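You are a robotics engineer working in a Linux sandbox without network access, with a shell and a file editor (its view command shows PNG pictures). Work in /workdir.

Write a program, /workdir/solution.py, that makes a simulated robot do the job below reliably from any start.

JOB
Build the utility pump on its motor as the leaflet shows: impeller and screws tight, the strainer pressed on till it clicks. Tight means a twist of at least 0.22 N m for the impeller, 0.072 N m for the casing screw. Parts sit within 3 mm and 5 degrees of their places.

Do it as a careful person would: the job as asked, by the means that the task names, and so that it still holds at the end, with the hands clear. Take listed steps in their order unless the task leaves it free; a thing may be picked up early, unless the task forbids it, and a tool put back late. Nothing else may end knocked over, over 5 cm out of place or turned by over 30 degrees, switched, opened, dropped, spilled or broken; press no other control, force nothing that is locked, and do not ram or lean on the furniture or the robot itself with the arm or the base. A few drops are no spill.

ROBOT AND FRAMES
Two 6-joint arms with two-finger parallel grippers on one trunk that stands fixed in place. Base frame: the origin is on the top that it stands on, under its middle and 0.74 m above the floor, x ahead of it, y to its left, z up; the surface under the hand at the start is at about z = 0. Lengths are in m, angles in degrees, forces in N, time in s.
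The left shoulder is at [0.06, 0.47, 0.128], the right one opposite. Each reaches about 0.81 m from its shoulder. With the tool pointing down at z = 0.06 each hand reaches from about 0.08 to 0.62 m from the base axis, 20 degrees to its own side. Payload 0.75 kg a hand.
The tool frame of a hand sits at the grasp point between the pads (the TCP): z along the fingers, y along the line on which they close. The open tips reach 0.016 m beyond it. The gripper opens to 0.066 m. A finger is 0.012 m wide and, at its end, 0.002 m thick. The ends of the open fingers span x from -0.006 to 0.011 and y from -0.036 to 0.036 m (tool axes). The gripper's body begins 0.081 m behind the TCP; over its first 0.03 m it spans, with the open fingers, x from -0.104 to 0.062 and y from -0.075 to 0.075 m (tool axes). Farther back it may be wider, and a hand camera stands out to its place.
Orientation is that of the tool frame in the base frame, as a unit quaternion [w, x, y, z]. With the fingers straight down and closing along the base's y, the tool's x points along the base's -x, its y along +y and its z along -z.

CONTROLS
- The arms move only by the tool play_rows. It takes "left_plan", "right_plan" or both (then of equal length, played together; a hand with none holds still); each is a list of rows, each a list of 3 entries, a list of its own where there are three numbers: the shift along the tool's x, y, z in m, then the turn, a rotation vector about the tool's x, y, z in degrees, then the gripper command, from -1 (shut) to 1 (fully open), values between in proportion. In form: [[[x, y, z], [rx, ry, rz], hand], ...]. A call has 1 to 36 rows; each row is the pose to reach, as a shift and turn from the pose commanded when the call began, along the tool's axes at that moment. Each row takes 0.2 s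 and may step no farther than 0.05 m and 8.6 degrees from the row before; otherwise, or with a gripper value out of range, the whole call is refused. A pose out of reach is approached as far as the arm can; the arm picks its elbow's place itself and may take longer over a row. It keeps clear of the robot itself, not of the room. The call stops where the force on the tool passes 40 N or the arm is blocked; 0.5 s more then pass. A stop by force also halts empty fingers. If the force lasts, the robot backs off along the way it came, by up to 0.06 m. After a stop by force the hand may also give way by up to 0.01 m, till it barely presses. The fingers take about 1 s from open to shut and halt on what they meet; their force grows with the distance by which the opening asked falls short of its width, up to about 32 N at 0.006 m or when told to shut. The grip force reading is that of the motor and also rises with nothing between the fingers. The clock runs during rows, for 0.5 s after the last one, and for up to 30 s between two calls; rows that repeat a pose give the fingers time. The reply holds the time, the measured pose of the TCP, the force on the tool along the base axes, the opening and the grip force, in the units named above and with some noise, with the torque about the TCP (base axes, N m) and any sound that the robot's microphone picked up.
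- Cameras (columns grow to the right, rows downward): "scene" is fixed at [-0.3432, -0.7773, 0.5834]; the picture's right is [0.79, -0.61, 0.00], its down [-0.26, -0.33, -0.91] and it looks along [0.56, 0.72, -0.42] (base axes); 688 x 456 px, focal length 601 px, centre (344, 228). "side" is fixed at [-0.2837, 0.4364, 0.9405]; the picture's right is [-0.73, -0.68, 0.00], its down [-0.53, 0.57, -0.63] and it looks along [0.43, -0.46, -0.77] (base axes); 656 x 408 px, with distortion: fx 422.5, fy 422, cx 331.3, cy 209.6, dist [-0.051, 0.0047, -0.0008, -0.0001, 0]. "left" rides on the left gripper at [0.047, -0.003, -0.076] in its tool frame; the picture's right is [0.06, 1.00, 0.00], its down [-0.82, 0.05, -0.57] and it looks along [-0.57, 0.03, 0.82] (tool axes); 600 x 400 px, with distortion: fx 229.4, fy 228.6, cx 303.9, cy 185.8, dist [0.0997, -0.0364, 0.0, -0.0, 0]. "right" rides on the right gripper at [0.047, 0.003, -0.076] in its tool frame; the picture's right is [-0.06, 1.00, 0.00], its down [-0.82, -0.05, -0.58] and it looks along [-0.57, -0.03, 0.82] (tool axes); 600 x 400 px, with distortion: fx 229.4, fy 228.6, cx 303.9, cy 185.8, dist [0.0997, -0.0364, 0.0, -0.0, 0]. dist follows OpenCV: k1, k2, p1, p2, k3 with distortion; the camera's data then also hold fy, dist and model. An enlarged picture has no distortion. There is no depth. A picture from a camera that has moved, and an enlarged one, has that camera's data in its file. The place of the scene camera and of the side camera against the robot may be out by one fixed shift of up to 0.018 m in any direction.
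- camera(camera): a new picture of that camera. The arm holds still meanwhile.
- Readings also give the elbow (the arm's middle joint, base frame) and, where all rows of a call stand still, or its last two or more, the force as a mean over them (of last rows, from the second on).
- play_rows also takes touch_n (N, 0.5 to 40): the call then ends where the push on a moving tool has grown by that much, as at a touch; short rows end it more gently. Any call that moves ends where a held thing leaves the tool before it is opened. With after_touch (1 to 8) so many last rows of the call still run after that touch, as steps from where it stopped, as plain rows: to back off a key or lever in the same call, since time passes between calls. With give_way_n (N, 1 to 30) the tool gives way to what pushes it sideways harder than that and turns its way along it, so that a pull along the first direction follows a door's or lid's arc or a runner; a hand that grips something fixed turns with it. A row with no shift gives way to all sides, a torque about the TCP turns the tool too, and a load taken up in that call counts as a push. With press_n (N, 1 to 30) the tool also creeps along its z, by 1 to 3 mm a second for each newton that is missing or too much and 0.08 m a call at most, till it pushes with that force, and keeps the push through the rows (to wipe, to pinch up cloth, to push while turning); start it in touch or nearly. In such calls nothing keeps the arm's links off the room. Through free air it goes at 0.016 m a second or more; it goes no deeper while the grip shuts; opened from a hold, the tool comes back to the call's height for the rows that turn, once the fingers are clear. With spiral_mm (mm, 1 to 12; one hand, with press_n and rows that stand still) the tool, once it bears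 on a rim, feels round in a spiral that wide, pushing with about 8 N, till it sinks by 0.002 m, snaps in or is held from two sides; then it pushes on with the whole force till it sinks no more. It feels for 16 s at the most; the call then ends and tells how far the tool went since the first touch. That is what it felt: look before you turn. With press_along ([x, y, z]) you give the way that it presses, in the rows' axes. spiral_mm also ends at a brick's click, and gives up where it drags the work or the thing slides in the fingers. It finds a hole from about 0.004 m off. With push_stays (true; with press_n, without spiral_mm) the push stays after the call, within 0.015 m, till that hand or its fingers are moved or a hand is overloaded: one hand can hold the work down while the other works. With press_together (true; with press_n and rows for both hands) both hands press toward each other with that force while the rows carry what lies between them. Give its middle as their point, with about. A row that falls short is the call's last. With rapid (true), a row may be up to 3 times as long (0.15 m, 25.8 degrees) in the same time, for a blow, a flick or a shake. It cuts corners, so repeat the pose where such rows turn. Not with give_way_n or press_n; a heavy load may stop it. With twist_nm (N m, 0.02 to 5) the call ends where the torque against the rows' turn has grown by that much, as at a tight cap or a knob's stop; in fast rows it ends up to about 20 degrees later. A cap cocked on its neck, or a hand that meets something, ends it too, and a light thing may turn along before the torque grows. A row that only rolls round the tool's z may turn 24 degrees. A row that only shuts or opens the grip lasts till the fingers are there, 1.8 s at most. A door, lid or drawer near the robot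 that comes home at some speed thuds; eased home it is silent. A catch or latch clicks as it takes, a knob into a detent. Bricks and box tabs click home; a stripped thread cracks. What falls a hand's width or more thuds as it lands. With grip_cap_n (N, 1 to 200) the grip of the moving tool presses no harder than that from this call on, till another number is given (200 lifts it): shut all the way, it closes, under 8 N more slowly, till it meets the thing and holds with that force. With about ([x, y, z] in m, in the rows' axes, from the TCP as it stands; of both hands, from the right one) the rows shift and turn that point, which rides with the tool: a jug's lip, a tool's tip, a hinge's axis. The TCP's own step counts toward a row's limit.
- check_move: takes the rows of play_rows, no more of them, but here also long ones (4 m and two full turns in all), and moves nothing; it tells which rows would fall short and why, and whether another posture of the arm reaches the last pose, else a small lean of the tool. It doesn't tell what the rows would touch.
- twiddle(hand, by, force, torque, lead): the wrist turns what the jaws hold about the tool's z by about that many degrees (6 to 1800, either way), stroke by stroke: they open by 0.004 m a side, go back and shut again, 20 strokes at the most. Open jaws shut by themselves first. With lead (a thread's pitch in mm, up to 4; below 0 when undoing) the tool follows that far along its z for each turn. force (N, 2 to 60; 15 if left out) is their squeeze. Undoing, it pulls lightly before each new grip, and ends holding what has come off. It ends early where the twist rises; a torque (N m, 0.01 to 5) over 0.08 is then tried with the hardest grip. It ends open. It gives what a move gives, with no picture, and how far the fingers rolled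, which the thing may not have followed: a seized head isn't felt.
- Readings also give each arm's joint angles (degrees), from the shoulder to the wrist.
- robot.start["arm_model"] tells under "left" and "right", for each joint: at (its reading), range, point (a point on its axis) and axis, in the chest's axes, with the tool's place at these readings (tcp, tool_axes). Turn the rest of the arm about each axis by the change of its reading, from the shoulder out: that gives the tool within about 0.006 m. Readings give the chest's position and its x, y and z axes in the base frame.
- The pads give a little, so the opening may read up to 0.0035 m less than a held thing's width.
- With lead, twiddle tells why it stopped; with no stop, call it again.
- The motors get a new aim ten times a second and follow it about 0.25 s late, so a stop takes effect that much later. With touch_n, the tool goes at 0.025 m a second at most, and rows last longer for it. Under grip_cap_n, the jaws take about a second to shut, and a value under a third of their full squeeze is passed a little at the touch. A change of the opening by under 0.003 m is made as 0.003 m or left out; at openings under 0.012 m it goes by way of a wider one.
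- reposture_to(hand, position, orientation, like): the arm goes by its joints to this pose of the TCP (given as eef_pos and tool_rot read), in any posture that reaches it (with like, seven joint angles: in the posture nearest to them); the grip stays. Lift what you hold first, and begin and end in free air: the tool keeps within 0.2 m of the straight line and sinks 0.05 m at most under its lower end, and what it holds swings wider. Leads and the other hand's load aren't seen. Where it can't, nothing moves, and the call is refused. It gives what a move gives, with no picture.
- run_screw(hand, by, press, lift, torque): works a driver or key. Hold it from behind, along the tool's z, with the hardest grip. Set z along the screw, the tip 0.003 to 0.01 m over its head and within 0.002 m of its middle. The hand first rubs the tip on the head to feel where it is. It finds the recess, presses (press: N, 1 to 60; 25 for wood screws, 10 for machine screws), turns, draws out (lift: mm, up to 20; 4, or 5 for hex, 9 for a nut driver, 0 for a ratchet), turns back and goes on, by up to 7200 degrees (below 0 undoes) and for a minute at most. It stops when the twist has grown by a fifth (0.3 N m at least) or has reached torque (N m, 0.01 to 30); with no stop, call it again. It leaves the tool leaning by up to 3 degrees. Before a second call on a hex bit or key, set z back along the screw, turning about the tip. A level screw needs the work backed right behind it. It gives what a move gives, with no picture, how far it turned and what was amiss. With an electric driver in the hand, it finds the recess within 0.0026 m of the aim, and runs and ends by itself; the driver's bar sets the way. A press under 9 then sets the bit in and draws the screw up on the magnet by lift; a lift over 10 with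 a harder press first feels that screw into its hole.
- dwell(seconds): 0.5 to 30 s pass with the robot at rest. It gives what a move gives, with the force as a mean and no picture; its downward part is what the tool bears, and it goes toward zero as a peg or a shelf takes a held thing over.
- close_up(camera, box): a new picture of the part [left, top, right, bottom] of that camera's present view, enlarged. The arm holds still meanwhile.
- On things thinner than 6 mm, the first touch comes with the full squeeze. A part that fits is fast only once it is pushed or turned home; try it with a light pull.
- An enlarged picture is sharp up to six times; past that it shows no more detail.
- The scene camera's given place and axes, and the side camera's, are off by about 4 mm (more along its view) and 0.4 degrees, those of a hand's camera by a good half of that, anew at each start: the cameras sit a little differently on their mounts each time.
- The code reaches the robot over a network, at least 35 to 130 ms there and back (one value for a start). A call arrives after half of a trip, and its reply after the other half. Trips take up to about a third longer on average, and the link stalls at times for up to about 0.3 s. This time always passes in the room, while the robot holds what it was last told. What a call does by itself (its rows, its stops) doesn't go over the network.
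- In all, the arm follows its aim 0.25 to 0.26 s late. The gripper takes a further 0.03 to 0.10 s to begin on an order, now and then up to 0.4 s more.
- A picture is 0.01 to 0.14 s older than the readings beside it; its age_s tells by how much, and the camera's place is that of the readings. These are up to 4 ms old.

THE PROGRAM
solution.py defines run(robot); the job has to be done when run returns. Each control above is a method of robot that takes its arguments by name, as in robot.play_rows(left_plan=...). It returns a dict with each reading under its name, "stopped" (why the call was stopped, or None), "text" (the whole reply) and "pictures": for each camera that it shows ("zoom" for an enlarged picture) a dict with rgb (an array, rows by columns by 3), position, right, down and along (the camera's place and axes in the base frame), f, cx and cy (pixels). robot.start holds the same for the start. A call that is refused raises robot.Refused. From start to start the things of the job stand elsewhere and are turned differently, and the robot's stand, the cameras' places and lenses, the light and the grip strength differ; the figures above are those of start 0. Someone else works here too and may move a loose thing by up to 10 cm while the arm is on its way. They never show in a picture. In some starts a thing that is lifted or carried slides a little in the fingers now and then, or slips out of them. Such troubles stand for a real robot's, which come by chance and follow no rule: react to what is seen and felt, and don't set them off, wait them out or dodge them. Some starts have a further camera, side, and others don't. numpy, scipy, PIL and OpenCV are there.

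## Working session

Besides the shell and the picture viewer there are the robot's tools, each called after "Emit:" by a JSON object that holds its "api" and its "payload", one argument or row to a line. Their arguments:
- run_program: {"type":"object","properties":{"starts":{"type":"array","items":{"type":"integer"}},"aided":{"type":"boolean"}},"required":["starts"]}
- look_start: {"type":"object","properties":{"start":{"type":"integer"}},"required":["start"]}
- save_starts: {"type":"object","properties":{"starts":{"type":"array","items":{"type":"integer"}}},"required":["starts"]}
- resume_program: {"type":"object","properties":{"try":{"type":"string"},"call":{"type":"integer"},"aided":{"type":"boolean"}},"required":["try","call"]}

Start 0 reads:
t: 0.0
left_eef_pos: [0.3207, 0.2697, 0.2815]
left_tool_rot: [-0.007, 0.001, 1.0, 0.006]
left_ft_force: [0.9, -0.4, 0.4]
left_torque: [-0.02, 0.02, -0.01]
left_grip_width: 0.066
left_gripper_force: 0.0
left_joint angles: [37.6, -4.4, 0.0, 84.9, 0.0, 100.6, 37.4]
left_elbow: [0.0888, 0.4481, 0.4319]
right_eef_pos: [0.3006, -0.4699, 0.3244]
right_tool_rot: [-0.008, -0.003, 1.0, 0.0]
right_ft_force: [0.9, 0.3, -0.2]
right_torque: [-0.01, -0.02, -0.02]
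right_grip_width: 0.066
right_gripper_force: 0.1
right_joint angles: [0.0, -19.0, 0.0, 90.9, 0.0, 109.0, -0.4]
right_elbow: [0.0181, -0.4698, 0.4309]
chest position: [-0.0001, 0.0001, 0.1281]
chest axes: [[1.0, 0.0, 0.0], [0.0, 1.0, 0.0], [0.0, 0.0, 1.0]]
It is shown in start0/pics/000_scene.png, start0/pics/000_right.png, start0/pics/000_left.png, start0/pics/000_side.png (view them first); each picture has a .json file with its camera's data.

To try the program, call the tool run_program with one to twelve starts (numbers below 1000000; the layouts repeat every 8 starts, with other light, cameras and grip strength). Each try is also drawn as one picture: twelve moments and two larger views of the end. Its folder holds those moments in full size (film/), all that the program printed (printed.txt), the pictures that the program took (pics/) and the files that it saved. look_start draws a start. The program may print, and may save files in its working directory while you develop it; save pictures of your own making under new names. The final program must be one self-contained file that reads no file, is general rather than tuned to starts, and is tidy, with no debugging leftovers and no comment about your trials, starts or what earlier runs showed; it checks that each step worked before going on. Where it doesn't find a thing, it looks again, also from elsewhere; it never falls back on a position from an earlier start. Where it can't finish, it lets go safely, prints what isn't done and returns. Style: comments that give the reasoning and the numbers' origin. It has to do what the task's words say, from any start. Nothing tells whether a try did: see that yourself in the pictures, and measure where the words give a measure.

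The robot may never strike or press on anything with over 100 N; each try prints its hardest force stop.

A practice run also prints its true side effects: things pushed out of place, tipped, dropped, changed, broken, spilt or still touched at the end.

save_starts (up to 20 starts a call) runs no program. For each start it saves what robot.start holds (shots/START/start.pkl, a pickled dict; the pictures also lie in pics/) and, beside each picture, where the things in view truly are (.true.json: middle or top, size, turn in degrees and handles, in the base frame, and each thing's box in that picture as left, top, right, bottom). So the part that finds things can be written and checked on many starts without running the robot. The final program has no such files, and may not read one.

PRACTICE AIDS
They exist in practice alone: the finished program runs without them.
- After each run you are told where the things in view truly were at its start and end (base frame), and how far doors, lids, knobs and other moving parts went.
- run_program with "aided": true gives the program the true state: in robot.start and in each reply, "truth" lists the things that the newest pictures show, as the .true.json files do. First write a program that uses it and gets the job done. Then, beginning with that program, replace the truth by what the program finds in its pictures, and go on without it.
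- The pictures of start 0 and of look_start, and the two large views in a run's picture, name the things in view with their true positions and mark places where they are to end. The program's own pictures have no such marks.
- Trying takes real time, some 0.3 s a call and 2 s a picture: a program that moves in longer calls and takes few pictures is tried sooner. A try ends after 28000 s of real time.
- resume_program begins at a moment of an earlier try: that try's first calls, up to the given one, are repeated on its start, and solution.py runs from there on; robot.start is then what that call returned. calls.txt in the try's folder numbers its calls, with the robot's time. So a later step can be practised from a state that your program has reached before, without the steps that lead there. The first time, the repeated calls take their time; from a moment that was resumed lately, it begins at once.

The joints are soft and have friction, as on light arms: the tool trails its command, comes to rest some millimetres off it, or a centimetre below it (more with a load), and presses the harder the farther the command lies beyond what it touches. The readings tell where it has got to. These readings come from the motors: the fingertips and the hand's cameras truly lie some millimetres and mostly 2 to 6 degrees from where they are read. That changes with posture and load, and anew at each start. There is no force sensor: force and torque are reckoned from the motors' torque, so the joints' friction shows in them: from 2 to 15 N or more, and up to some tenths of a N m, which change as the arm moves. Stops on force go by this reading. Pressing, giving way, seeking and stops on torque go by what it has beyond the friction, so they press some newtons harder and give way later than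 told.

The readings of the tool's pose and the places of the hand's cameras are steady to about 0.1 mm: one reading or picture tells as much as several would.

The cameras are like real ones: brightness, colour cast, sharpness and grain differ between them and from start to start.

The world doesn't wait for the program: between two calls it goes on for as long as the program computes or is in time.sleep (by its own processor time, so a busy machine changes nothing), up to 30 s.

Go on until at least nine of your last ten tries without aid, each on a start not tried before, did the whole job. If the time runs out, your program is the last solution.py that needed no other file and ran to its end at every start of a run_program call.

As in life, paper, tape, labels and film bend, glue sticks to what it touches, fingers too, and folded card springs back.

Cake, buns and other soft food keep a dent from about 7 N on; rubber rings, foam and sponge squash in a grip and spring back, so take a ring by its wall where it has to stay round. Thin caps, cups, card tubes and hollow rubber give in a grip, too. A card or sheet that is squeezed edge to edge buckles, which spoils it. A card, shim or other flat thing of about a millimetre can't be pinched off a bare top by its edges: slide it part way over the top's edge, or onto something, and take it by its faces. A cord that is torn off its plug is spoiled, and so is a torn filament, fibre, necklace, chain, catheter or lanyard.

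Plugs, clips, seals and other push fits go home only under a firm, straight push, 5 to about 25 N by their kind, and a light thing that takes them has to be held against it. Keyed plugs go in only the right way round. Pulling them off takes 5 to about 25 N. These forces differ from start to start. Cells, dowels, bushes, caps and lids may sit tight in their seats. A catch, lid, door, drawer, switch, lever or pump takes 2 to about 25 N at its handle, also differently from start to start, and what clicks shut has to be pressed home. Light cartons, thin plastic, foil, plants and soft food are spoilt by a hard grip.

```bash
cd /workdir; ls -laR . | head -60; for f in start0/pics/*.json; do echo $f; cat $f; echo; done; nproc; free -g; python3 -V
```

```text
.:
total 16
drwxr-xr-x  4 agent agent 4096 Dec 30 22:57 .
drwxr-xr-x 22 root  root  4096 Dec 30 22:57 ..
drwxr-xr-x  2 agent agent 4096 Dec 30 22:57 pics
drwxr-xr-x  3 agent agent 4096 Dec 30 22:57 start0

./pics:
total 8
drwxr-xr-x 2 agent agent 4096 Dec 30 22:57 .
drwxr-xr-x 4 agent agent 4096 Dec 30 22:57 ..

./start0:
total 12
drwxr-xr-x 3 agent agent 4096 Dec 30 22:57 .
drwxr-xr-x 4 agent agent 4096 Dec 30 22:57 ..
drwxr-xr-x 2 agent agent 4096 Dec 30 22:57 pics

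./start0/pics:
total 1532
drwxr-xr-x 2 agent agent   4096 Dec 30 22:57 .
drwxr-xr-x 3 agent agent   4096 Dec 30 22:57 ..
-rw-r--r-- 1 agent agent    269 Jan  1  1970 000_left.json
-rw-r--r-- 1 agent agent 321158 Jan  1  1970 000_left.png
-rw-r--r-- 1 agent agent    272 Jan  1  1970 000_right.json
-rw-r--r-- 1 agent agent 260983 Jan  1  1970 000_right.png
-rw-r--r-- 1 agent agent    198 Jan  1  1970 000_scene.json
-rw-r--r-- 1 agent agent 508078 Jan  1  1970 000_scene.png
-rw-r--r-- 1 agent agent    278 Jan  1  1970 000_side.json
-rw-r--r-- 1 agent agent 444759 Jan  1  1970 000_side.png
start0/pics/000_left.json
{"position": [0.2754, 0.267, 0.3578], "right": [-0.057, 0.9982, 0.0131], "down": [0.8249, 0.0397, 0.5638], "along": [0.5623, 0.0429, -0.8258], "f": 229.4, "cx": 303.9, "cy": 185.8, "fy": 228.6, "dist": [0.0997, -0.0364, 0.0, -0.0, 0], "model": "radial", "age_s": 0.088}
start0/pics/000_right.json
{"position": [0.2546, -0.4679, 0.4007], "right": [0.0552, 0.9985, -0.0012], "down": [0.8259, -0.0449, 0.5621], "along": [0.5612, -0.032, -0.827], "f": 229.4, "cx": 303.9, "cy": 185.8, "fy": 228.6, "dist": [0.0997, -0.0364, 0.0, -0.0, 0], "model": "radial", "age_s": 0.084}
start0/pics/000_scene.json
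{"position": [-0.3432, -0.7773, 0.5834], "right": [0.7894, -0.6139, 0.0], "down": [-0.2559, -0.329, -0.909], "along": [0.5581, 0.7175, -0.4167], "f": 600.8, "cx": 344.0, "cy": 228.0, "age_s": 0.089}
start0/pics/000_side.json
{"position": [-0.2837, 0.4364, 0.9405], "right": [-0.7344, -0.6787, 0.0], "down": [-0.5255, 0.5685, -0.633], "along": [0.4296, -0.4649, -0.7742], "f": 422.5, "cx": 331.3, "cy": 209.6, "fy": 422.0, "dist": [-0.051, 0.0047, -0.0008, -0.0001, 0], "model": "radial", "age_s": 0.095}
2
               total        used        free      shared  buff/cache   available
Mem:               3           0           3           0           0           3
Swap:              0           0           0
Python 3.13.15
```

View /workdir/start0/pics/000_scene.png

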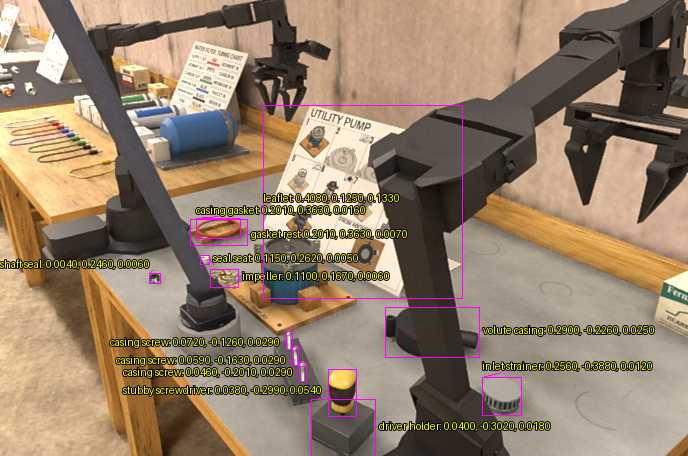

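View /workdir/start0/pics/000_right.png

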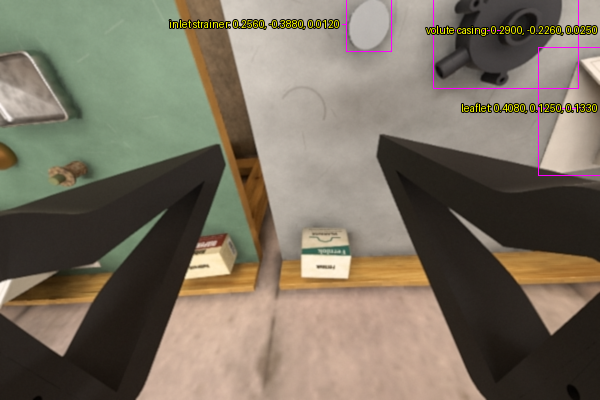

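View /workdir/start0/pics/000_left.png

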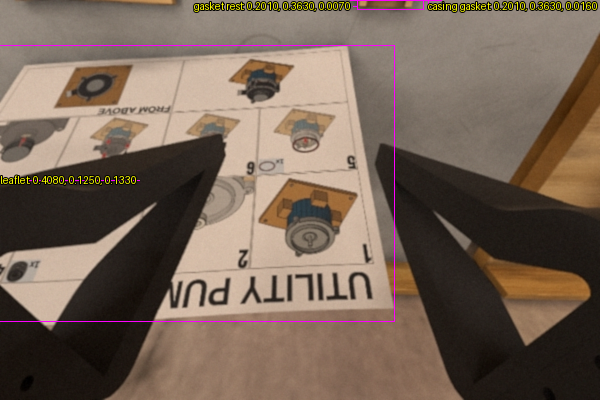

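View /workdir/start0/pics/000_side.png

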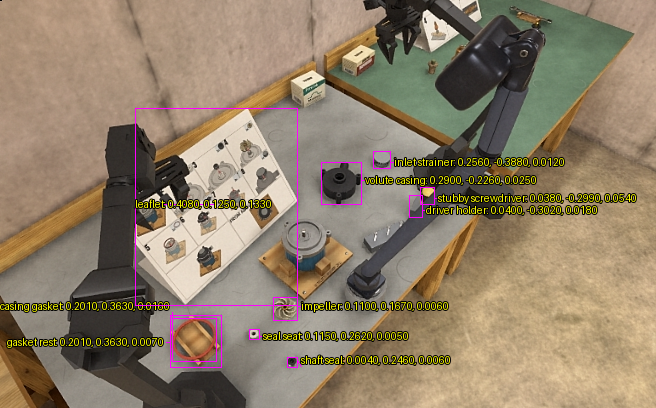

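Emit:
{"api": "save_starts", "payload": {
  "starts": [0,1,2,3,4,5,6,7,8,9,10,11,12,13,14,15]
}}

```text
shots/0: start.pkl, pics/000_scene.true.json, pics/000_right.true.json, pics/000_left.true.json, pics/000_side.true.json
shots/1: start.pkl, pics/000_scene.true.json, pics/000_right.true.json, pics/000_left.true.json, pics/000_side.true.json
shots/2: start.pkl, pics/000_scene.true.json, pics/000_right.true.json, pics/000_left.true.json, pics/000_side.true.json
shots/3: start.pkl, pics/000_scene.true.json, pics/000_right.true.json, pics/000_left.true.json, pics/000_side.true.json
shots/4: start.pkl, pics/000_scene.true.json, pics/000_right.true.json, pics/000_left.true.json, pics/000_side.true.json
shots/5: start.pkl, pics/000_scene.true.json, pics/000_right.true.json, pics/000_left.true.json, pics/000_side.true.json
shots/6: start.pkl, pics/000_scene.true.json, pics/000_right.true.json, pics/000_left.true.json, pics/000_side.true.json
shots/7: start.pkl, pics/000_scene.true.json, pics/000_right.true.json, pics/000_left.true.json, pics/000_side.true.json
shots/8: start.pkl, pics/000_scene.true.json, pics/000_right.true.json, pics/000_left.true.json, pics/000_side.true.json
shots/9: start.pkl, pics/000_scene.true.json, pics/000_right.true.json, pics/000_left.true.json, pics/000_side.true.json
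shots/10: start.pkl, pics/000_scene.true.json, pics/000_right.true.json, pics/000_left.true.json, pics/000_side.true.json
shots/11: start.pkl, pics/000_scene.true.json, pics/000_right.true.json, pics/000_left.true.json, pics/000_side.true.json
shots/12: start.pkl, pics/000_scene.true.json, pics/000_right.true.json, pics/000_left.true.json, pics/000_side.true.json
shots/13: start.pkl, pics/000_scene.true.json, pics/000_right.true.json, pics/000_left.true.json, pics/000_side.true.json
shots/14: start.pkl, pics/000_scene.true.json, pics/000_right.true.json, pics/000_left.true.json, pics/000_side.true.json
shots/15: start.pkl, pics/000_scene.true.json, pics/000_right.true.json, pics/000_left.true.json, pics/000_side.true.json
```

```bash
cd /workdir; ls -R shots/0; for f in shots/0/pics/*.true.json; do echo $f; cat $f; echo; done; python3 -c "
import pickle
d=pickle.load(open('shots/0/start.pkl','rb'))
for k,v in d.items():
    if k=='pictures':
        for c,p in v.items(): print(c,{a:(b if a!='rgb' else b.shape) for a,b in p.items()})
    else: print(k,':',v)
"; pip list 2>/dev/null
```

```text
shots/0:
pics
start.pkl

shots/0/pics:
000_left.json
000_left.png
000_left.true.json
000_right.json
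000_right.png
000_right.true.json
000_scene.json
000_scene.png
000_scene.true.json
000_side.json
000_side.png
000_side.true.json
shots/0/pics/000_left.true.json
{"time_s": 0.0, "things": [{"name": "seal seat", "centre": [0.115, 0.262, 0.005], "size": [0.022, 0.022, 0.01], "yaw": -110.0, "tilt": 0, "foot_top_z": [0.0, 0.01]}, {"name": "shaft seal", "centre": [0.004, 0.246, 0.006], "size": [0.019, 0.019, 0.011], "yaw": -70.0, "tilt": 0, "foot_top_z": [0.0, 0.011]}, {"name": "casing gasket", "centre": [0.201, 0.363, 0.016], "size": [0.098, 0.098, 0.004], "yaw": -90.0, "tilt": 0, "foot_top_z": [0.014, 0.018], "box": [350, -42, 441, 0]}, {"name": "volute casing", "centre": [0.29, -0.226, 0.025], "size": [0.136, 0.117, 0.05], "yaw": -85.0, "tilt": 0, "foot_top_z": [0.0, 0.05]}, {"name": "impeller", "centre": [0.11, 0.167, 0.006], "size": [0.055, 0.055, 0.012], "yaw": -81.0, "tilt": 0, "foot_top_z": [0.0, 0.012]}, {"name": "casing screw", "centre": [0.072, -0.126, 0.029], "size": [0.009, 0.009, 0.049], "yaw": -109.0, "tilt": 0, "foot_top_z": [0.004, 0.053]}, {"name": "casing screw", "centre": [0.059, -0.163, 0.029], "size": [0.009, 0.009, 0.049], "yaw": -109.0, "tilt": 0, "foot_top_z": [0.004, 0.053]}, {"name": "casing screw", "centre": [0.046, -0.201, 0.029], "size": [0.009, 0.009, 0.049], "yaw": -109.0, "tilt": 0, "foot_top_z": [0.004, 0.053]}, {"name": "inlet strainer", "centre": [0.256, -0.388, 0.012], "size": [0.052, 0.052, 0.024], "yaw": -78.0, "tilt": 0, "foot_top_z": [0.0, 0.024]}, {"name": "leaflet", "centre": [0.408, 0.125, 0.133], "size": [0.42, 0.193, 0.265], "yaw": -85.0, "tilt": 0, "foot_top_z": [0.0, 0.265], "box": [-33, 45, 394, 321]}, {"name": "gasket rest", "centre": [0.201, 0.363, 0.007], "size": [0.06, 0.11, 0.014], "yaw": -90.0, "tilt": 0, "foot_top_z": [0.0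, 0.014], "box": [357, -42, 423, 9]}, {"name": "stubby screwdriver", "centre": [0.038, -0.299, 0.054], "size": [0.095, 0.036, 0.033], "yaw": 97.0, "tilt": 83, "foot_top_z": [0.005, 0.104], "handles": [[0.038, -0.303, 0.08]]}, {"name": "driver holder", "centre": [0.04, -0.302, 0.018], "size": [0.06, 0.06, 0.036], "yaw": -73.0, "tilt": 0, "foot_top_z": [0.0, 0.036]}]}
shots/0/pics/000_right.true.json
{"time_s": 0.0, "things": [{"name": "seal seat", "centre": [0.115, 0.262, 0.005], "size": [0.022, 0.022, 0.01], "yaw": -110.0, "tilt": 0, "foot_top_z": [0.0, 0.01]}, {"name": "shaft seal", "centre": [0.004, 0.246, 0.006], "size": [0.019, 0.019, 0.011], "yaw": -70.0, "tilt": 0, "foot_top_z": [0.0, 0.011]}, {"name": "casing gasket", "centre": [0.201, 0.363, 0.016], "size": [0.098, 0.098, 0.004], "yaw": -90.0, "tilt": 0, "foot_top_z": [0.014, 0.018]}, {"name": "volute casing", "centre": [0.29, -0.226, 0.025], "size": [0.136, 0.117, 0.05], "yaw": -85.0, "tilt": 0, "foot_top_z": [0.0, 0.05], "box": [433, -26, 578, 88]}, {"name": "impeller", "centre": [0.11, 0.167, 0.006], "size": [0.055, 0.055, 0.012], "yaw": -81.0, "tilt": 0, "foot_top_z": [0.0, 0.012]}, {"name": "casing screw", "centre": [0.072, -0.126, 0.029], "size": [0.009, 0.009, 0.049], "yaw": -109.0, "tilt": 0, "foot_top_z": [0.004, 0.053]}, {"name": "casing screw", "centre": [0.059, -0.163, 0.029], "size": [0.009, 0.009, 0.049], "yaw": -109.0, "tilt": 0, "foot_top_z": [0.004, 0.053]}, {"name": "casing screw", "centre": [0.046, -0.201, 0.029], "size": [0.009, 0.009, 0.049], "yaw": -109.0, "tilt": 0, "foot_top_z": [0.004, 0.053]}, {"name": "inlet strainer", "centre": [0.256, -0.388, 0.012], "size": [0.052, 0.052, 0.024], "yaw": -78.0, "tilt": 0, "foot_top_z": [0.0, 0.024], "box": [346, -1, 391, 51]}, {"name": "leaflet", "centre":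 [0.408, 0.125, 0.133], "size": [0.42, 0.193, 0.265], "yaw": -85.0, "tilt": 0, "foot_top_z": [0.0, 0.265], "box": [538, 47, 647, 175]}, {"name": "gasket rest", "centre": [0.201, 0.363, 0.007], "size": [0.06, 0.11, 0.014], "yaw": -90.0, "tilt": 0, "foot_top_z": [0.0, 0.014]}, {"name": "stubby screwdriver", "centre": [0.038, -0.299, 0.054], "size": [0.095, 0.036, 0.033], "yaw": 97.0, "tilt": 83, "foot_top_z": [0.005, 0.104], "handles": [[0.038, -0.303, 0.08]]}, {"name": "driver holder", "centre": [0.04, -0.302, 0.018], "size": [0.06, 0.06, 0.036], "yaw": -73.0, "tilt": 0, "foot_top_z": [0.0, 0.036]}]}
shots/0/pics/000_scene.true.json
{"time_s": 0.0, "things": [{"name": "seal seat", "centre": [0.115, 0.262, 0.005], "size": [0.022, 0.022, 0.01], "yaw": -110.0, "tilt": 0, "foot_top_z": [0.0, 0.01], "box": [200, 255, 209, 264]}, {"name": "shaft seal", "centre": [0.004, 0.246, 0.006], "size": [0.019, 0.019, 0.011], "yaw": -70.0, "tilt": 0, "foot_top_z": [0.0, 0.011], "box": [149, 273, 160, 283]}, {"name": "casing gasket", "centre": [0.201, 0.363, 0.016], "size": [0.098, 0.098, 0.004], "yaw": -90.0, "tilt": 0, "foot_top_z": [0.014, 0.018], "box": [196, 218, 240, 238]}, {"name": "volute casing", "centre": [0.29, -0.226, 0.025], "size": [0.136, 0.117, 0.05], "yaw": -85.0, "tilt": 0, "foot_top_z": [0.0, 0.05], "box": [385, 307, 479, 357]}, {"name": "impeller", "centre": [0.11, 0.167, 0.006], "size": [0.055, 0.055, 0.012], "yaw": -81.0, "tilt": 0, "foot_top_z": [0.0, 0.012], "box": [210, 269, 238, 287]}, {"name": "casing screw", "centre": [0.072, -0.126, 0.029], "size": [0.009, 0.009, 0.049], "yaw": -109.0, "tilt": 0, "foot_top_z": [0.004, 0.053], "box": [286, 331, 292, 349]}, {"name": "casing screw", "centre": [0.059, -0.163, 0.029], "size": [0.009, 0.009, 0.049], "yaw": -109.0, "tilt":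 0, "foot_top_z": [0.004, 0.053], "box": [292, 346, 298, 365]}, {"name": "casing screw", "centre": [0.046, -0.201, 0.029], "size": [0.009, 0.009, 0.049], "yaw": -109.0, "tilt": 0, "foot_top_z": [0.004, 0.053], "box": [299, 362, 306, 381]}, {"name": "inlet strainer", "centre": [0.256, -0.388, 0.012], "size": [0.052, 0.052, 0.024], "yaw": -78.0, "tilt": 0, "foot_top_z": [0.0, 0.024], "box": [482, 377, 521, 415]}, {"name": "leaflet", "centre": [0.408, 0.125, 0.133], "size": [0.42, 0.193, 0.265], "yaw": -85.0, "tilt": 0, "foot_top_z": [0.0, 0.265], "box": [263, 105, 462, 298]}, {"name": "gasket rest", "centre": [0.201, 0.363, 0.007], "size": [0.06, 0.11, 0.014], "yaw": -90.0, "tilt": 0, "foot_top_z": [0.0, 0.014], "box": [190, 219, 247, 245]}, {"name": "stubby screwdriver", "centre": [0.038, -0.299, 0.054], "size": [0.095, 0.036, 0.033], "yaw": 97.0, "tilt": 83, "foot_top_z": [0.005, 0.104], "handles": [[0.038, -0.303, 0.08]], "box": [328, 369, 356, 416]}, {"name": "driver holder", "centre": [0.04, -0.302, 0.018], "size": [0.06, 0.06, 0.036], "yaw": -73.0, "tilt": 0, "foot_top_z": [0.0, 0.036], "box": [311, 399, 375, 456]}]}
shots/0/pics/000_side.true.json
{"time_s": 0.0, "things": [{"name": "seal seat", "centre": [0.115, 0.262, 0.005], "size": [0.022, 0.022, 0.01], "yaw": -110.0, "tilt": 0, "foot_top_z": [0.0, 0.01], "box": [249, 329, 259, 339]}, {"name": "shaft seal", "centre": [0.004, 0.246, 0.006], "size": [0.019, 0.019, 0.011], "yaw": -70.0, "tilt": 0, "foot_top_z": [0.0, 0.011], "box": [287, 357, 297, 367]}, {"name": "casing gasket", "centre": [0.201, 0.363, 0.016], "size": [0.098, 0.098, 0.004], "yaw": -90.0, "tilt": 0, "foot_top_z": [0.014, 0.018], "box": [172, 318, 216, 361]}, {"name": "volute casing", "centre": [0.29, -0.226, 0.025], "size": [0.136, 0.117, 0.05], "yaw":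 -85.0, "tilt": 0, "foot_top_z": [0.0, 0.05], "box": [321, 162, 361, 204]}, {"name": "impeller", "centre": [0.11, 0.167, 0.006], "size": [0.055, 0.055, 0.012], "yaw": -81.0, "tilt": 0, "foot_top_z": [0.0, 0.012], "box": [273, 297, 297, 320]}, {"name": "casing screw", "centre": [0.072, -0.126, 0.029], "size": [0.009, 0.009, 0.049], "yaw": -109.0, "tilt": 0, "foot_top_z": [0.004, 0.053]}, {"name": "casing screw", "centre": [0.059, -0.163, 0.029], "size": [0.009, 0.009, 0.049], "yaw": -109.0, "tilt": 0, "foot_top_z": [0.004, 0.053]}, {"name": "casing screw", "centre": [0.046, -0.201, 0.029], "size": [0.009, 0.009, 0.049], "yaw": -109.0, "tilt": 0, "foot_top_z": [0.004, 0.053]}, {"name": "inlet strainer", "centre": [0.256, -0.388, 0.012], "size": [0.052, 0.052, 0.024], "yaw": -78.0, "tilt": 0, "foot_top_z": [0.0, 0.024], "box": [373, 151, 390, 168]}, {"name": "leaflet", "centre": [0.408, 0.125, 0.133], "size": [0.42, 0.193, 0.265], "yaw": -85.0, "tilt": 0, "foot_top_z": [0.0, 0.265], "box": [135, 108, 297, 305]}, {"name": "gasket rest", "centre": [0.201, 0.363, 0.007], "size": [0.06, 0.11, 0.014], "yaw": -90.0, "tilt": 0, "foot_top_z": [0.0, 0.014], "box": [170, 315, 221, 367]}, {"name": "stubby screwdriver", "centre": [0.038, -0.299, 0.054], "size": [0.095, 0.036, 0.033], "yaw": 97.0, "tilt": 83, "foot_top_z": [0.005, 0.104], "handles": [[0.038, -0.303, 0.08]], "box": [420, 187, 434, 204]}, {"name": "driver holder", "centre": [0.04, -0.302, 0.018], "size": [0.06, 0.06, 0.036], "yaw": -73.0, "tilt": 0, "foot_top_z": [0.0, 0.036], "box": [409, 195, 422, 217]}]}
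stopped : None
text : t: 0.0
left_eef_pos: [0.3207, 0.2697, 0.2815]
left_tool_rot: [-0.007, 0.001, 1.0, 0.006]
left_ft_force: [0.9, -0.4, 0.4]
left_torque: [-0.02, 0.02, -0.01]
left_grip_width: 0.066
left_gripper_force: 0.0
left_joint angles: [37.6, -4.4, 0.0, 84.9, 0.0, 100.6, 37.4]
left_elbow: [0.0888, 0.4481, 0.4319]
right_eef_pos: [0.3006, -0.4699, 0.3244]
right_tool_rot: [-0.008, -0.003, 1.0, 0.0]
right_ft_force: [0.9, 0.3, -0.2]
right_torque: [-0.01, -0.02, -0.02]
right_grip_width: 0.066
right_gripper_force: 0.1
right_joint angles: [0.0, -19.0, 0.0, 90.9, 0.0, 109.0, -0.4]
right_elbow: [0.0181, -0.4698, 0.4309]
chest position: [-0.0001, 0.0001, 0.1281]
chest axes: [[1.0, 0.0, 0.0], [0.0, 1.0, 0.0], [0.0, 0.0, 1.0]]
t : 0.0
left_eef_pos : [0.3207, 0.2697, 0.2815]
left_tool_rot : [-0.007, 0.001, 1.0, 0.006]
left_ft_force : [0.9, -0.4, 0.4]
left_torque : [-0.02, 0.02, -0.01]
left_grip_width : 0.066
left_gripper_force : 0.0
left_joint angles : [37.6, -4.4, 0.0, 84.9, 0.0, 100.6, 37.4]
left_elbow : [0.0888, 0.4481, 0.4319]
right_eef_pos : [0.3006, -0.4699, 0.3244]
right_tool_rot : [-0.008, -0.003, 1.0, 0.0]
right_ft_force : [0.9, 0.3, -0.2]
right_torque : [-0.01, -0.02, -0.02]
right_grip_width : 0.066
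right_gripper_force : 0.1
right_joint angles : [0.0, -19.0, 0.0, 90.9, 0.0, 109.0, -0.4]
right_elbow : [0.0181, -0.4698, 0.4309]
chest position : [-0.0001, 0.0001, 0.1281]
chest axes : [[1.0, 0.0, 0.0], [0.0, 1.0, 0.0], [0.0, 0.0, 1.0]]
scene {'position': array([-0.3432, -0.7773,  0.5834]), 'right': array([ 0.7894, -0.6139,  0.    ]), 'down': array([-0.2559, -0.329 , -0.909 ]), 'along': array([ 0.5581,  0.7175, -0.4167]), 'f': 600.8, 'cx': 344.0, 'cy': 228.0, 'age_s': 0.089, 'rgb': (456, 688, 3)}
right {'position': array([ 0.2546, -0.4679,  0.4007]), 'right': array([ 0.0552,  0.9985, -0.0012]), 'down': array([ 0.8259, -0.0449,  0.5621]), 'along': array([ 0.5612, -0.032 , -0.827 ]), 'f': 229.4, 'cx': 303.9, 'cy': 185.8, 'fy': 228.6, 'dist': array([ 0.0997, -0.0364,  0.    , -0.    ,  0.    ]), 'model': 'radial', 'age_s': 0.084, 'rgb': (400, 600, 3)}
left {'position': array([0.2754, 0.267 , 0.3578]), 'right': array([-0.057 ,  0.9982,  0.0131]), 'down': array([0.8249, 0.0397, 0.5638]), 'along': array([ 0.5623,  0.0429, -0.8258]), 'f': 229.4, 'cx': 303.9, 'cy': 185.8, 'fy': 228.6, 'dist': array([ 0.0997, -0.0364,  0.    , -0.    ,  0.    ]), 'model': 'radial', 'age_s': 0.088, 'rgb': (400, 600, 3)}
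side {'position': array([-0.2837,  0.4364,  0.9405]), 'right': array([-0.7344, -0.6787,  0.    ]), 'down': array([-0.5255,  0.5685, -0.633 ]), 'along': array([ 0.4296, -0.4649, -0.7742]), 'f': 422.5, 'cx': 331.3, 'cy': 209.6, 'fy': 422.0, 'dist': array([-0.051 ,  0.0047, -0.0008, -0.0001,  0.    ]), 'model': 'radial', 'age_s': 0.095, 'rgb': (408, 656, 3)}
arm_model : {'left': {'at': [37.56, -4.36, 0.0, 84.85, -0.01, 100.59, 37.4], 'range': [[-175.0, 175.0], [-104.0, 70.0], [0.0, 0.0], [2.0, 178.0], [-175.0, 175.0], [-105.0, 126.0], [-175.0, 175.0]], 'point': [[0.06, 0.47, -0.048], [0.06, 0.47, 0.0], [0.06, 0.47, 0.0], [0.089, 0.4477, 0.3037], [0.2454, 0.3275, 0.3367], [0.3236, 0.2674, 0.3532], [0.322, 0.2686, 0.2485]], 'axis': [[0.0, 0.0, -1.0], [0.6095, 0.7927, 0.0], [0.0, 0.0, 0.0], [0.6095, 0.7927, 0.0], [-0.7819, 0.6012, -0.1652], [0.6095, 0.7928, 0.0003], [0.0148, -0.0117, 0.9998]], 'slides': [False, False, False, False, False, False, False], 'tcp': [0.3207, 0.2697, 0.1535], 'tool_axes': [[-0.9999, 0.0018, 0.014], [0.002, 0.9999, 0.0117], [-0.014, 0.0117, -0.9998]]}, 'right': {'at': [0.0, -19.03, 0.0, 90.95, -0.04, 109.02, -0.37], 'range': [[-175.0, 175.0], [-104.0, 70.0], [0.0, 0.0], [2.0, 178.0], [-175.0, 175.0], [-105.0, 126.0], [-175.0, 175.0]], 'point': [[0.06, -0.47, -0.048], [0.06, -0.47, 0.0], [0.06, -0.47, 0.0], [0.0185, -0.47, 0.3031], [0.2086, -0.47, 0.3651], [0.3037, -0.47, 0.3962], [0.302, -0.4701, 0.2914]], 'axis': [[0.0, 0.0, 1.0], [0.0001, 1.0, 0.0], [0.0, 0.0, 0.0], [0.0001, 1.0, 0.0], [0.9506, -0.0001, 0.3104], [0.0003, 1.0, -0.0006], [-0.0163, -0.0006, -0.9999]], 'slides': [False, False, False, False, False, False, False], 'tcp': [0.3005, -0.4701, 0.1964], 'tool_axes': [[-0.9999, -0.0054, 0.0155], [-0.0054, 1.0, -0.0005], [-0.0155, -0.0006, -0.9999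]]}}
```

Emit:
{"api": "look_start", "payload": {
  "start": 1
}}

```text
t: 0.0
left_eef_pos: [0.3119, 0.2799, 0.3232]
left_tool_rot: [-0.008, 0.001, 1.0, 0.006]
left_ft_force: [-0.3, 0.2, -0.2]
left_torque: [-0.01, -0.04, -0.01]
left_grip_width: 0.066
left_gripper_force: 0.0
left_joint angles: [37.0, -4.9, 0.0, 77.3, 0.0, 108.8, 36.9]
left_elbow: [0.0871, 0.4501, 0.432]
right_eef_pos: [0.3004, -0.4702, 0.3241]
right_tool_rot: [-0.008, -0.002, 1.0, 0.0]
right_ft_force: [-0.6, 0.0, -0.1]
right_torque: [0.01, 0.0, 0.04]
right_grip_width: 0.066
right_gripper_force: 0.1
right_joint angles: [0.0, -19.1, 0.0, 91.0, -0.1, 109.0, -0.2]
right_elbow: [0.0181, -0.4698, 0.4309]
chest position: [-0.0, 0.0, 0.128]
chest axes: [[1.0, 0.0, 0.0], [0.0, 1.0, 0.0], [0.0, 0.0, 1.0]]
pictures: runs/002_start1/pics/000_scene.png, runs/002_start1/pics/000_right.png, runs/002_start1/pics/000_left.png, runs/002_start1/pics/000_side.png
```

```bash
cd /workdir; python3 -c "
import numpy, scipy, cv2, PIL
print(numpy.__version__, scipy.__version__, cv2.__version__, PIL.__version__)
import json
for s in range(16):
    d=json.load(open(f'shots/{s}/pics/000_scene.true.json'))
    print('--',s)
    for t in d['things']: print('  ',t['name'],t['centre'],t['size'],t['yaw'],t['tilt'])
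" | head -130; which gcc g++ cc; python3 -c "import mujoco" ; python3 -c "import torch"; python3 -c "import matplotlib"; python3 -c "import sklearn"
```

```text
2.3.5 1.16.1 4.12.0 12.3.0
-- 0
   seal seat [0.115, 0.262, 0.005] [0.022, 0.022, 0.01] -110.0 0
   shaft seal [0.004, 0.246, 0.006] [0.019, 0.019, 0.011] -70.0 0
   casing gasket [0.201, 0.363, 0.016] [0.098, 0.098, 0.004] -90.0 0
   volute casing [0.29, -0.226, 0.025] [0.136, 0.117, 0.05] -85.0 0
   impeller [0.11, 0.167, 0.006] [0.055, 0.055, 0.012] -81.0 0
   casing screw [0.072, -0.126, 0.029] [0.009, 0.009, 0.049] -109.0 0
   casing screw [0.059, -0.163, 0.029] [0.009, 0.009, 0.049] -109.0 0
   casing screw [0.046, -0.201, 0.029] [0.009, 0.009, 0.049] -109.0 0
   inlet strainer [0.256, -0.388, 0.012] [0.052, 0.052, 0.024] -78.0 0
   leaflet [0.408, 0.125, 0.133] [0.42, 0.193, 0.265] -85.0 0
   gasket rest [0.201, 0.363, 0.007] [0.06, 0.11, 0.014] -90.0 0
   stubby screwdriver [0.038, -0.299, 0.054] [0.095, 0.036, 0.033] 97.0 83
   driver holder [0.04, -0.302, 0.018] [0.06, 0.06, 0.036] -73.0 0
-- 1
   seal seat [0.008, 0.202, 0.005] [0.022, 0.022, 0.01] -55.0 0
   shaft seal [0.176, 0.189, 0.006] [0.019, 0.019, 0.011] -99.0 0
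   casing gasket [0.249, 0.423, 0.016] [0.098, 0.098, 0.004] -83.0 0
   volute casing [0.189, -0.217, 0.025] [0.136, 0.117, 0.05] -84.0 0
   impeller [0.261, 0.263, 0.006] [0.055, 0.055, 0.012] -94.0 0
   casing screw [0.055, -0.118, 0.029] [0.009, 0.009, 0.049] -82.0 0
   casing screw [0.06, -0.158, 0.029] [0.009, 0.009, 0.049] -82.0 0
   casing screw [0.066, -0.198, 0.029] [0.009, 0.009, 0.049] -82.0 0
   inlet strainer [0.196, -0.399, 0.012] [0.052, 0.052, 0.024] -112.0 0
   gasket rest [0.249, 0.423, 0.007] [0.06, 0.11, 0.014] -83.0 0
   stubby screwdriver [0.02, -0.31, 0.054] [0.095, 0.036, 0.033] 61.0 83
   driver holder [0.02, -0.313, 0.018] [0.06, 0.06, 0.036] -109.0 0
-- 2
   seal seat [0.016, 0.224, 0.005] [0.022, 0.022, 0.01] -117.0 0
   shaft seal [-0.083, 0.243, 0.006] [0.019, 0.019, 0.011] -115.0 0
   casing gasket [0.202, 0.328, 0.016] [0.098, 0.098, 0.004] -91.0 0
   volute casing [0.175, -0.173, 0.025] [0.136, 0.117, 0.05] -73.0 0
   impeller [0.098, 0.315, 0.006] [0.055, 0.055, 0.012] -79.0 0
   casing screw [-0.007, -0.103, 0.029] [0.009, 0.009, 0.049] -58.0 0
   casing screw [0.015, -0.137, 0.029] [0.009, 0.009, 0.049] -58.0 0
   casing screw [0.036, -0.171, 0.029] [0.009, 0.009, 0.049] -58.0 0
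   inlet strainer [0.139, -0.339, 0.012] [0.052, 0.052, 0.024] -66.0 0
   leaflet [0.393, 0.154, 0.133] [0.42, 0.193, 0.265] -90.0 0
   gasket rest [0.202, 0.328, 0.007] [0.06, 0.11, 0.014] -91.0 0
   stubby screwdriver [0.026, -0.298, 0.054] [0.095, 0.036, 0.033] 78.0 83
   bearing box [0.611, -0.42, 0.04] [0.1, 0.07, 0.08] -96.0 0
   driver holder [0.027, -0.302, 0.018] [0.06, 0.06, 0.036] -93.0 0
-- 3
   seal seat [0.017, 0.243, 0.005] [0.022, 0.022, 0.01] -60.0 0
   shaft seal [0.064, 0.308, 0.006] [0.019, 0.019, 0.011] -68.0 0
   casing gasket [0.202, 0.353, 0.016] [0.098, 0.098, 0.004] -91.0 0
   volute casing [0.23, -0.197, 0.025] [0.136, 0.117, 0.05] -76.0 0
   impeller [0.028, 0.124, 0.006] [0.055, 0.055, 0.012] -103.0 0
   casing screw [0.041, -0.136, 0.029] [0.009, 0.009, 0.049] -55.0 0
   casing screw [0.064, -0.169, 0.029] [0.009, 0.009, 0.049] -55.0 0
   casing screw [0.087, -0.201, 0.029] [0.009, 0.009, 0.049] -55.0 0
   inlet strainer [0.194, -0.35, 0.012] [0.052, 0.052, 0.024] -104.0 0
   gasket rest [0.202, 0.353, 0.007] [0.06, 0.11, 0.014] -91.0 0
   stubby screwdriver [0.064, -0.308, 0.054] [0.095, 0.036, 0.033] 52.0 83
   driver holder [0.064, -0.312, 0.018] [0.06, 0.06, 0.036] -118.0 0
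-- 4
   seal seat [0.024, 0.257, 0.005] [0.022, 0.022, 0.01] -53.0 0
   shaft seal [0.137, 0.185, 0.006] [0.019, 0.019, 0.011] -53.0 0
   casing gasket [0.268, 0.395, 0.016] [0.098, 0.098, 0.004] -85.0 0
   volute casing [0.294, -0.206, 0.025] [0.136, 0.117, 0.05] -81.0 0
   impeller [0.149, 0.254, 0.006] [0.055, 0.055, 0.012] -116.0 0
   casing screw [0.038, -0.095, 0.029] [0.009, 0.009, 0.049] -108.0 0
   casing screw [0.026, -0.133, 0.029] [0.009, 0.009, 0.049] -108.0 0
   casing screw [0.013, -0.171, 0.029] [0.009, 0.009, 0.049] -108.0 0
   inlet strainer [0.189, -0.363, 0.012] [0.052, 0.052, 0.024] -59.0 0
   gasket rest [0.268, 0.395, 0.007] [0.06, 0.11, 0.014] -85.0 0
   stubby screwdriver [0.063, -0.309, 0.054] [0.095, 0.036, 0.033] 87.0 83
   leaflet [0.492, 0.158, 0.133] [0.42, 0.193, 0.265] -105.0 0
   driver holder [0.065, -0.312, 0.018] [0.06, 0.06, 0.036] -83.0 0
-- 5
   seal seat [0.197, -0.154, 0.005] [0.022, 0.022, 0.01] 93.0 0
   shaft seal [0.112, -0.061, 0.006] [0.019, 0.019, 0.011] 96.0 0
   casing gasket [0.137, -0.291, 0.016] [0.098, 0.098, 0.004] 116.0 0
   volute casing [0.016, 0.265, 0.025] [0.136, 0.117, 0.05] 106.0 0
   impeller [0.032, -0.11, 0.006] [0.055, 0.055, 0.012] 116.0 0
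   casing screw [0.271, 0.126, 0.029] [0.009, 0.009, 0.049] 121.0 0
   casing screw [0.251, 0.161, 0.029] [0.009, 0.009, 0.049] 121.0 0
   casing screw [0.23, 0.195, 0.029] [0.009, 0.009, 0.049] 121.0 0
   inlet strainer [0.175, 0.374, 0.012] [0.052, 0.052, 0.024] 74.0 0
   screw holder [0.251, 0.161, 0.012] [0.125, 0.04, 0.024] 121.0 0
   gasket rest [0.137, -0.291, 0.007] [0.06, 0.11, 0.014] 116.0 0
   stubby screwdriver [0.245, 0.461, 0.054] [0.095, 0.036, 0.033] -95.0 83
   driver holder [0.243, 0.464, 0.018] [0.06, 0.06, 0.036] 95.0 0
-- 6
   seal seat [0.107, 0.207, 0.005] [0.022, 0.022, 0.01] -118.0 0
   shaft seal [0.058, 0.297, 0.006] [0.019, 0.019, 0.011] -61.0 0
   casing gasket [0.265, 0.391, 0.016] [0.098, 0.098, 0.004] -97.0 0
   volute casing [0.233, -0.204, 0.025] [0.136, 0.117, 0.05] -71.0 0
   impeller [0.03, 0.162, 0.006] [0.055, 0.055, 0.012] -52.0 0
   casing screw [0.093, -0.132, 0.029] [0.009, 0.009, 0.049] -113.0 0
   casing screw [0.077, -0.168, 0.029] [0.009, 0.009, 0.049] -113.0 0
   casing screw [0.062, -0.205, 0.029] [0.009, 0.009, 0.049] -113.0 0
   inlet strainer [0.204, -0.348, 0.012] [0.052, 0.052, 0.024] -83.0 0
   gasket rest [0.265, 0.391, 0.007] [0.06, 0.11, 0.014] -97.0 0
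   stubby screwdriver [0.037, -0.312, 0.054] [0.095, 0.036, 0.033] 81.0 83
   driver holder [0.039, -0.315, 0.018] [0.06, 0.06, 0.036] -89.0 0
   leaflet [0.49, -0.071, 0.133] [0.42, 0.193, 0.265] -79.0 0
-- 7
   seal seat [0.036, 0.229, 0.005] [0.022, 0.022, 0.01] -107.0 0
   shaft seal [-0.038, 0.166, 0.006] [0.019, 0.019, 0.011] -94.0 0
   casing gasket [0.231, 0.377, 0.016] [0.098, 0.098, 0.004] -128.0 0
   volute casing [0.281, -0.207, 0.025] [0.136, 0.117, 0.05] -89.0 0
   impeller [0.257, 0.225, 0.006] [0.055, 0.055, 0.012] -76.0 0
   casing screw [0.017, -0.115, 0.029] [0.009, 0.009, 0.049] -76.0 0
   casing screw [0.027, -0.154, 0.029] [0.009, 0.009, 0.049] -76.0 0
   casing screw [0.037, -0.193, 0.029] [0.009, 0.009, 0.049] -76.0 0
   inlet strainer [0.228, -0.396, 0.012] [0.052, 0.052, 0.024] -61.0 0
   leaflet [0.476, 0.14, 0.133] [0.42, 0.193, 0.265] -79.0 0
   gasket rest [0.231, 0.377, 0.007] [0.06, 0.11, 0.014] -128.0 0
   stubby screwdriver [0.05, -0.284, 0.054] [0.095, 0.036, 0.033] 83.0 83
   driver holder [0.052, -0.287, 0.018] [0.06, 0.06, 0.036] -87.0 0
-- 8
   seal seat [0.115, 0.262, 0.005] [0.022, 0.022, 0.01] -110.0 0
   shaft seal [0.004, 0.246, 0.006] [0.019, 0.019, 0.011] -70.0 0
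   casing gasket [0.201, 0.363, 0.016] [0.098, 0.098, 0.004] -90.0 0
   volute casing [0.29, -0.226, 0.025] [0.136, 0.117, 0.05] -85.0 0
   impeller [0.11, 0.167, 0.006] [0.055, 0.055, 0.012] -81.0 0
   casing screw [0.072, -0.126, 0.029] [0.009, 0.009, 0.049] -109.0 0
   casing screw [0.059, -0.163, 0.029] [0.009, 0.009, 0.049] -109.0 0
   casing screw [0.046, -0.201, 0.029] [0.009, 0.009, 0.049] -109.0 0
   inlet strainer [0.256, -0.388, 0.012] [0.052, 0.052, 0.024] -78.0 0
   leaflet [0.408, 0.125, 0.133] [0.42, 0.193, 0.265] -85.0 0
   gasket rest [0.201, 0.363, 0.007] [0.06, 0.11, 0.014] -90.0 0
   stubby screwdriver [0.038, -0.299, 0.054] [0.095, 0.036, 0.033] 97.0 83
   driver holder [0.04, -0.302, 0.018] [0.06, 0.06, 0.036] -73.0 0
-- 9
   seal seat [0.008, 0.202, 0.005] [0.022, 0.022, 0.01] -55.0 0
   shaft seal [0.176, 0.189, 0.006] [0.019, 0.019, 0.011] -99.0 0
   casing gasket [0.249, 0.423, 0.016] [0.098, 0.098, 0.004] -83.0 0Exception ignored on flushing sys.stdout:
BrokenPipeError: [Errno 32] Broken pipe
which: no gcc in (/usr/local/sbin:/usr/local/bin:/usr/sbin:/usr/bin:/sbin:/bin)
which: no g++ in (/usr/local/sbin:/usr/local/bin:/usr/sbin:/usr/bin:/sbin:/bin)
which: no cc in (/usr/local/sbin:/usr/local/bin:/usr/sbin:/usr/bin:/sbin:/bin)
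Traceback (most recent call last):
  File "<string>", line 1, in <module>
    import torch
ModuleNotFoundError: No module named 'torch'
Traceback (most recent call last):
  File "<string>", line 1, in <module>
    import matplotlib
ModuleNotFoundError: No module named 'matplotlib'
Traceback (most recent call last):
  File "<string>", line 1, in <module>
    import sklearn
ModuleNotFoundError: No module named 'sklearn'
```

```bash
cd /workdir; mkdir -p v; python3 -c "
from PIL import Image
ims=[Image.open(f'shots/{s}/pics/000_side.png').resize((656,408)) for s in range(8)]
W=Image.new('RGB',(656*3,408*3))
for i,im in enumerate(ims): W.paste(im,((i%3)*656,(i//3)*408))
W.save('v/side8.png')
ims=[Image.open(f'shots/{s}/pics/000_scene.png') for s in range(8)]
print([i.size for i in ims])
W=Image.new('RGB',(688*3,456*3))
for i,im in enumerate(ims): W.paste(im,((i%3)*688,(i//3)*456))
W.save('v/scene8.png')
"
```

```text
[(688, 456), (688, 456), (688, 456), (688, 456), (688, 456), (688, 456), (688, 456), (688, 456)]
```

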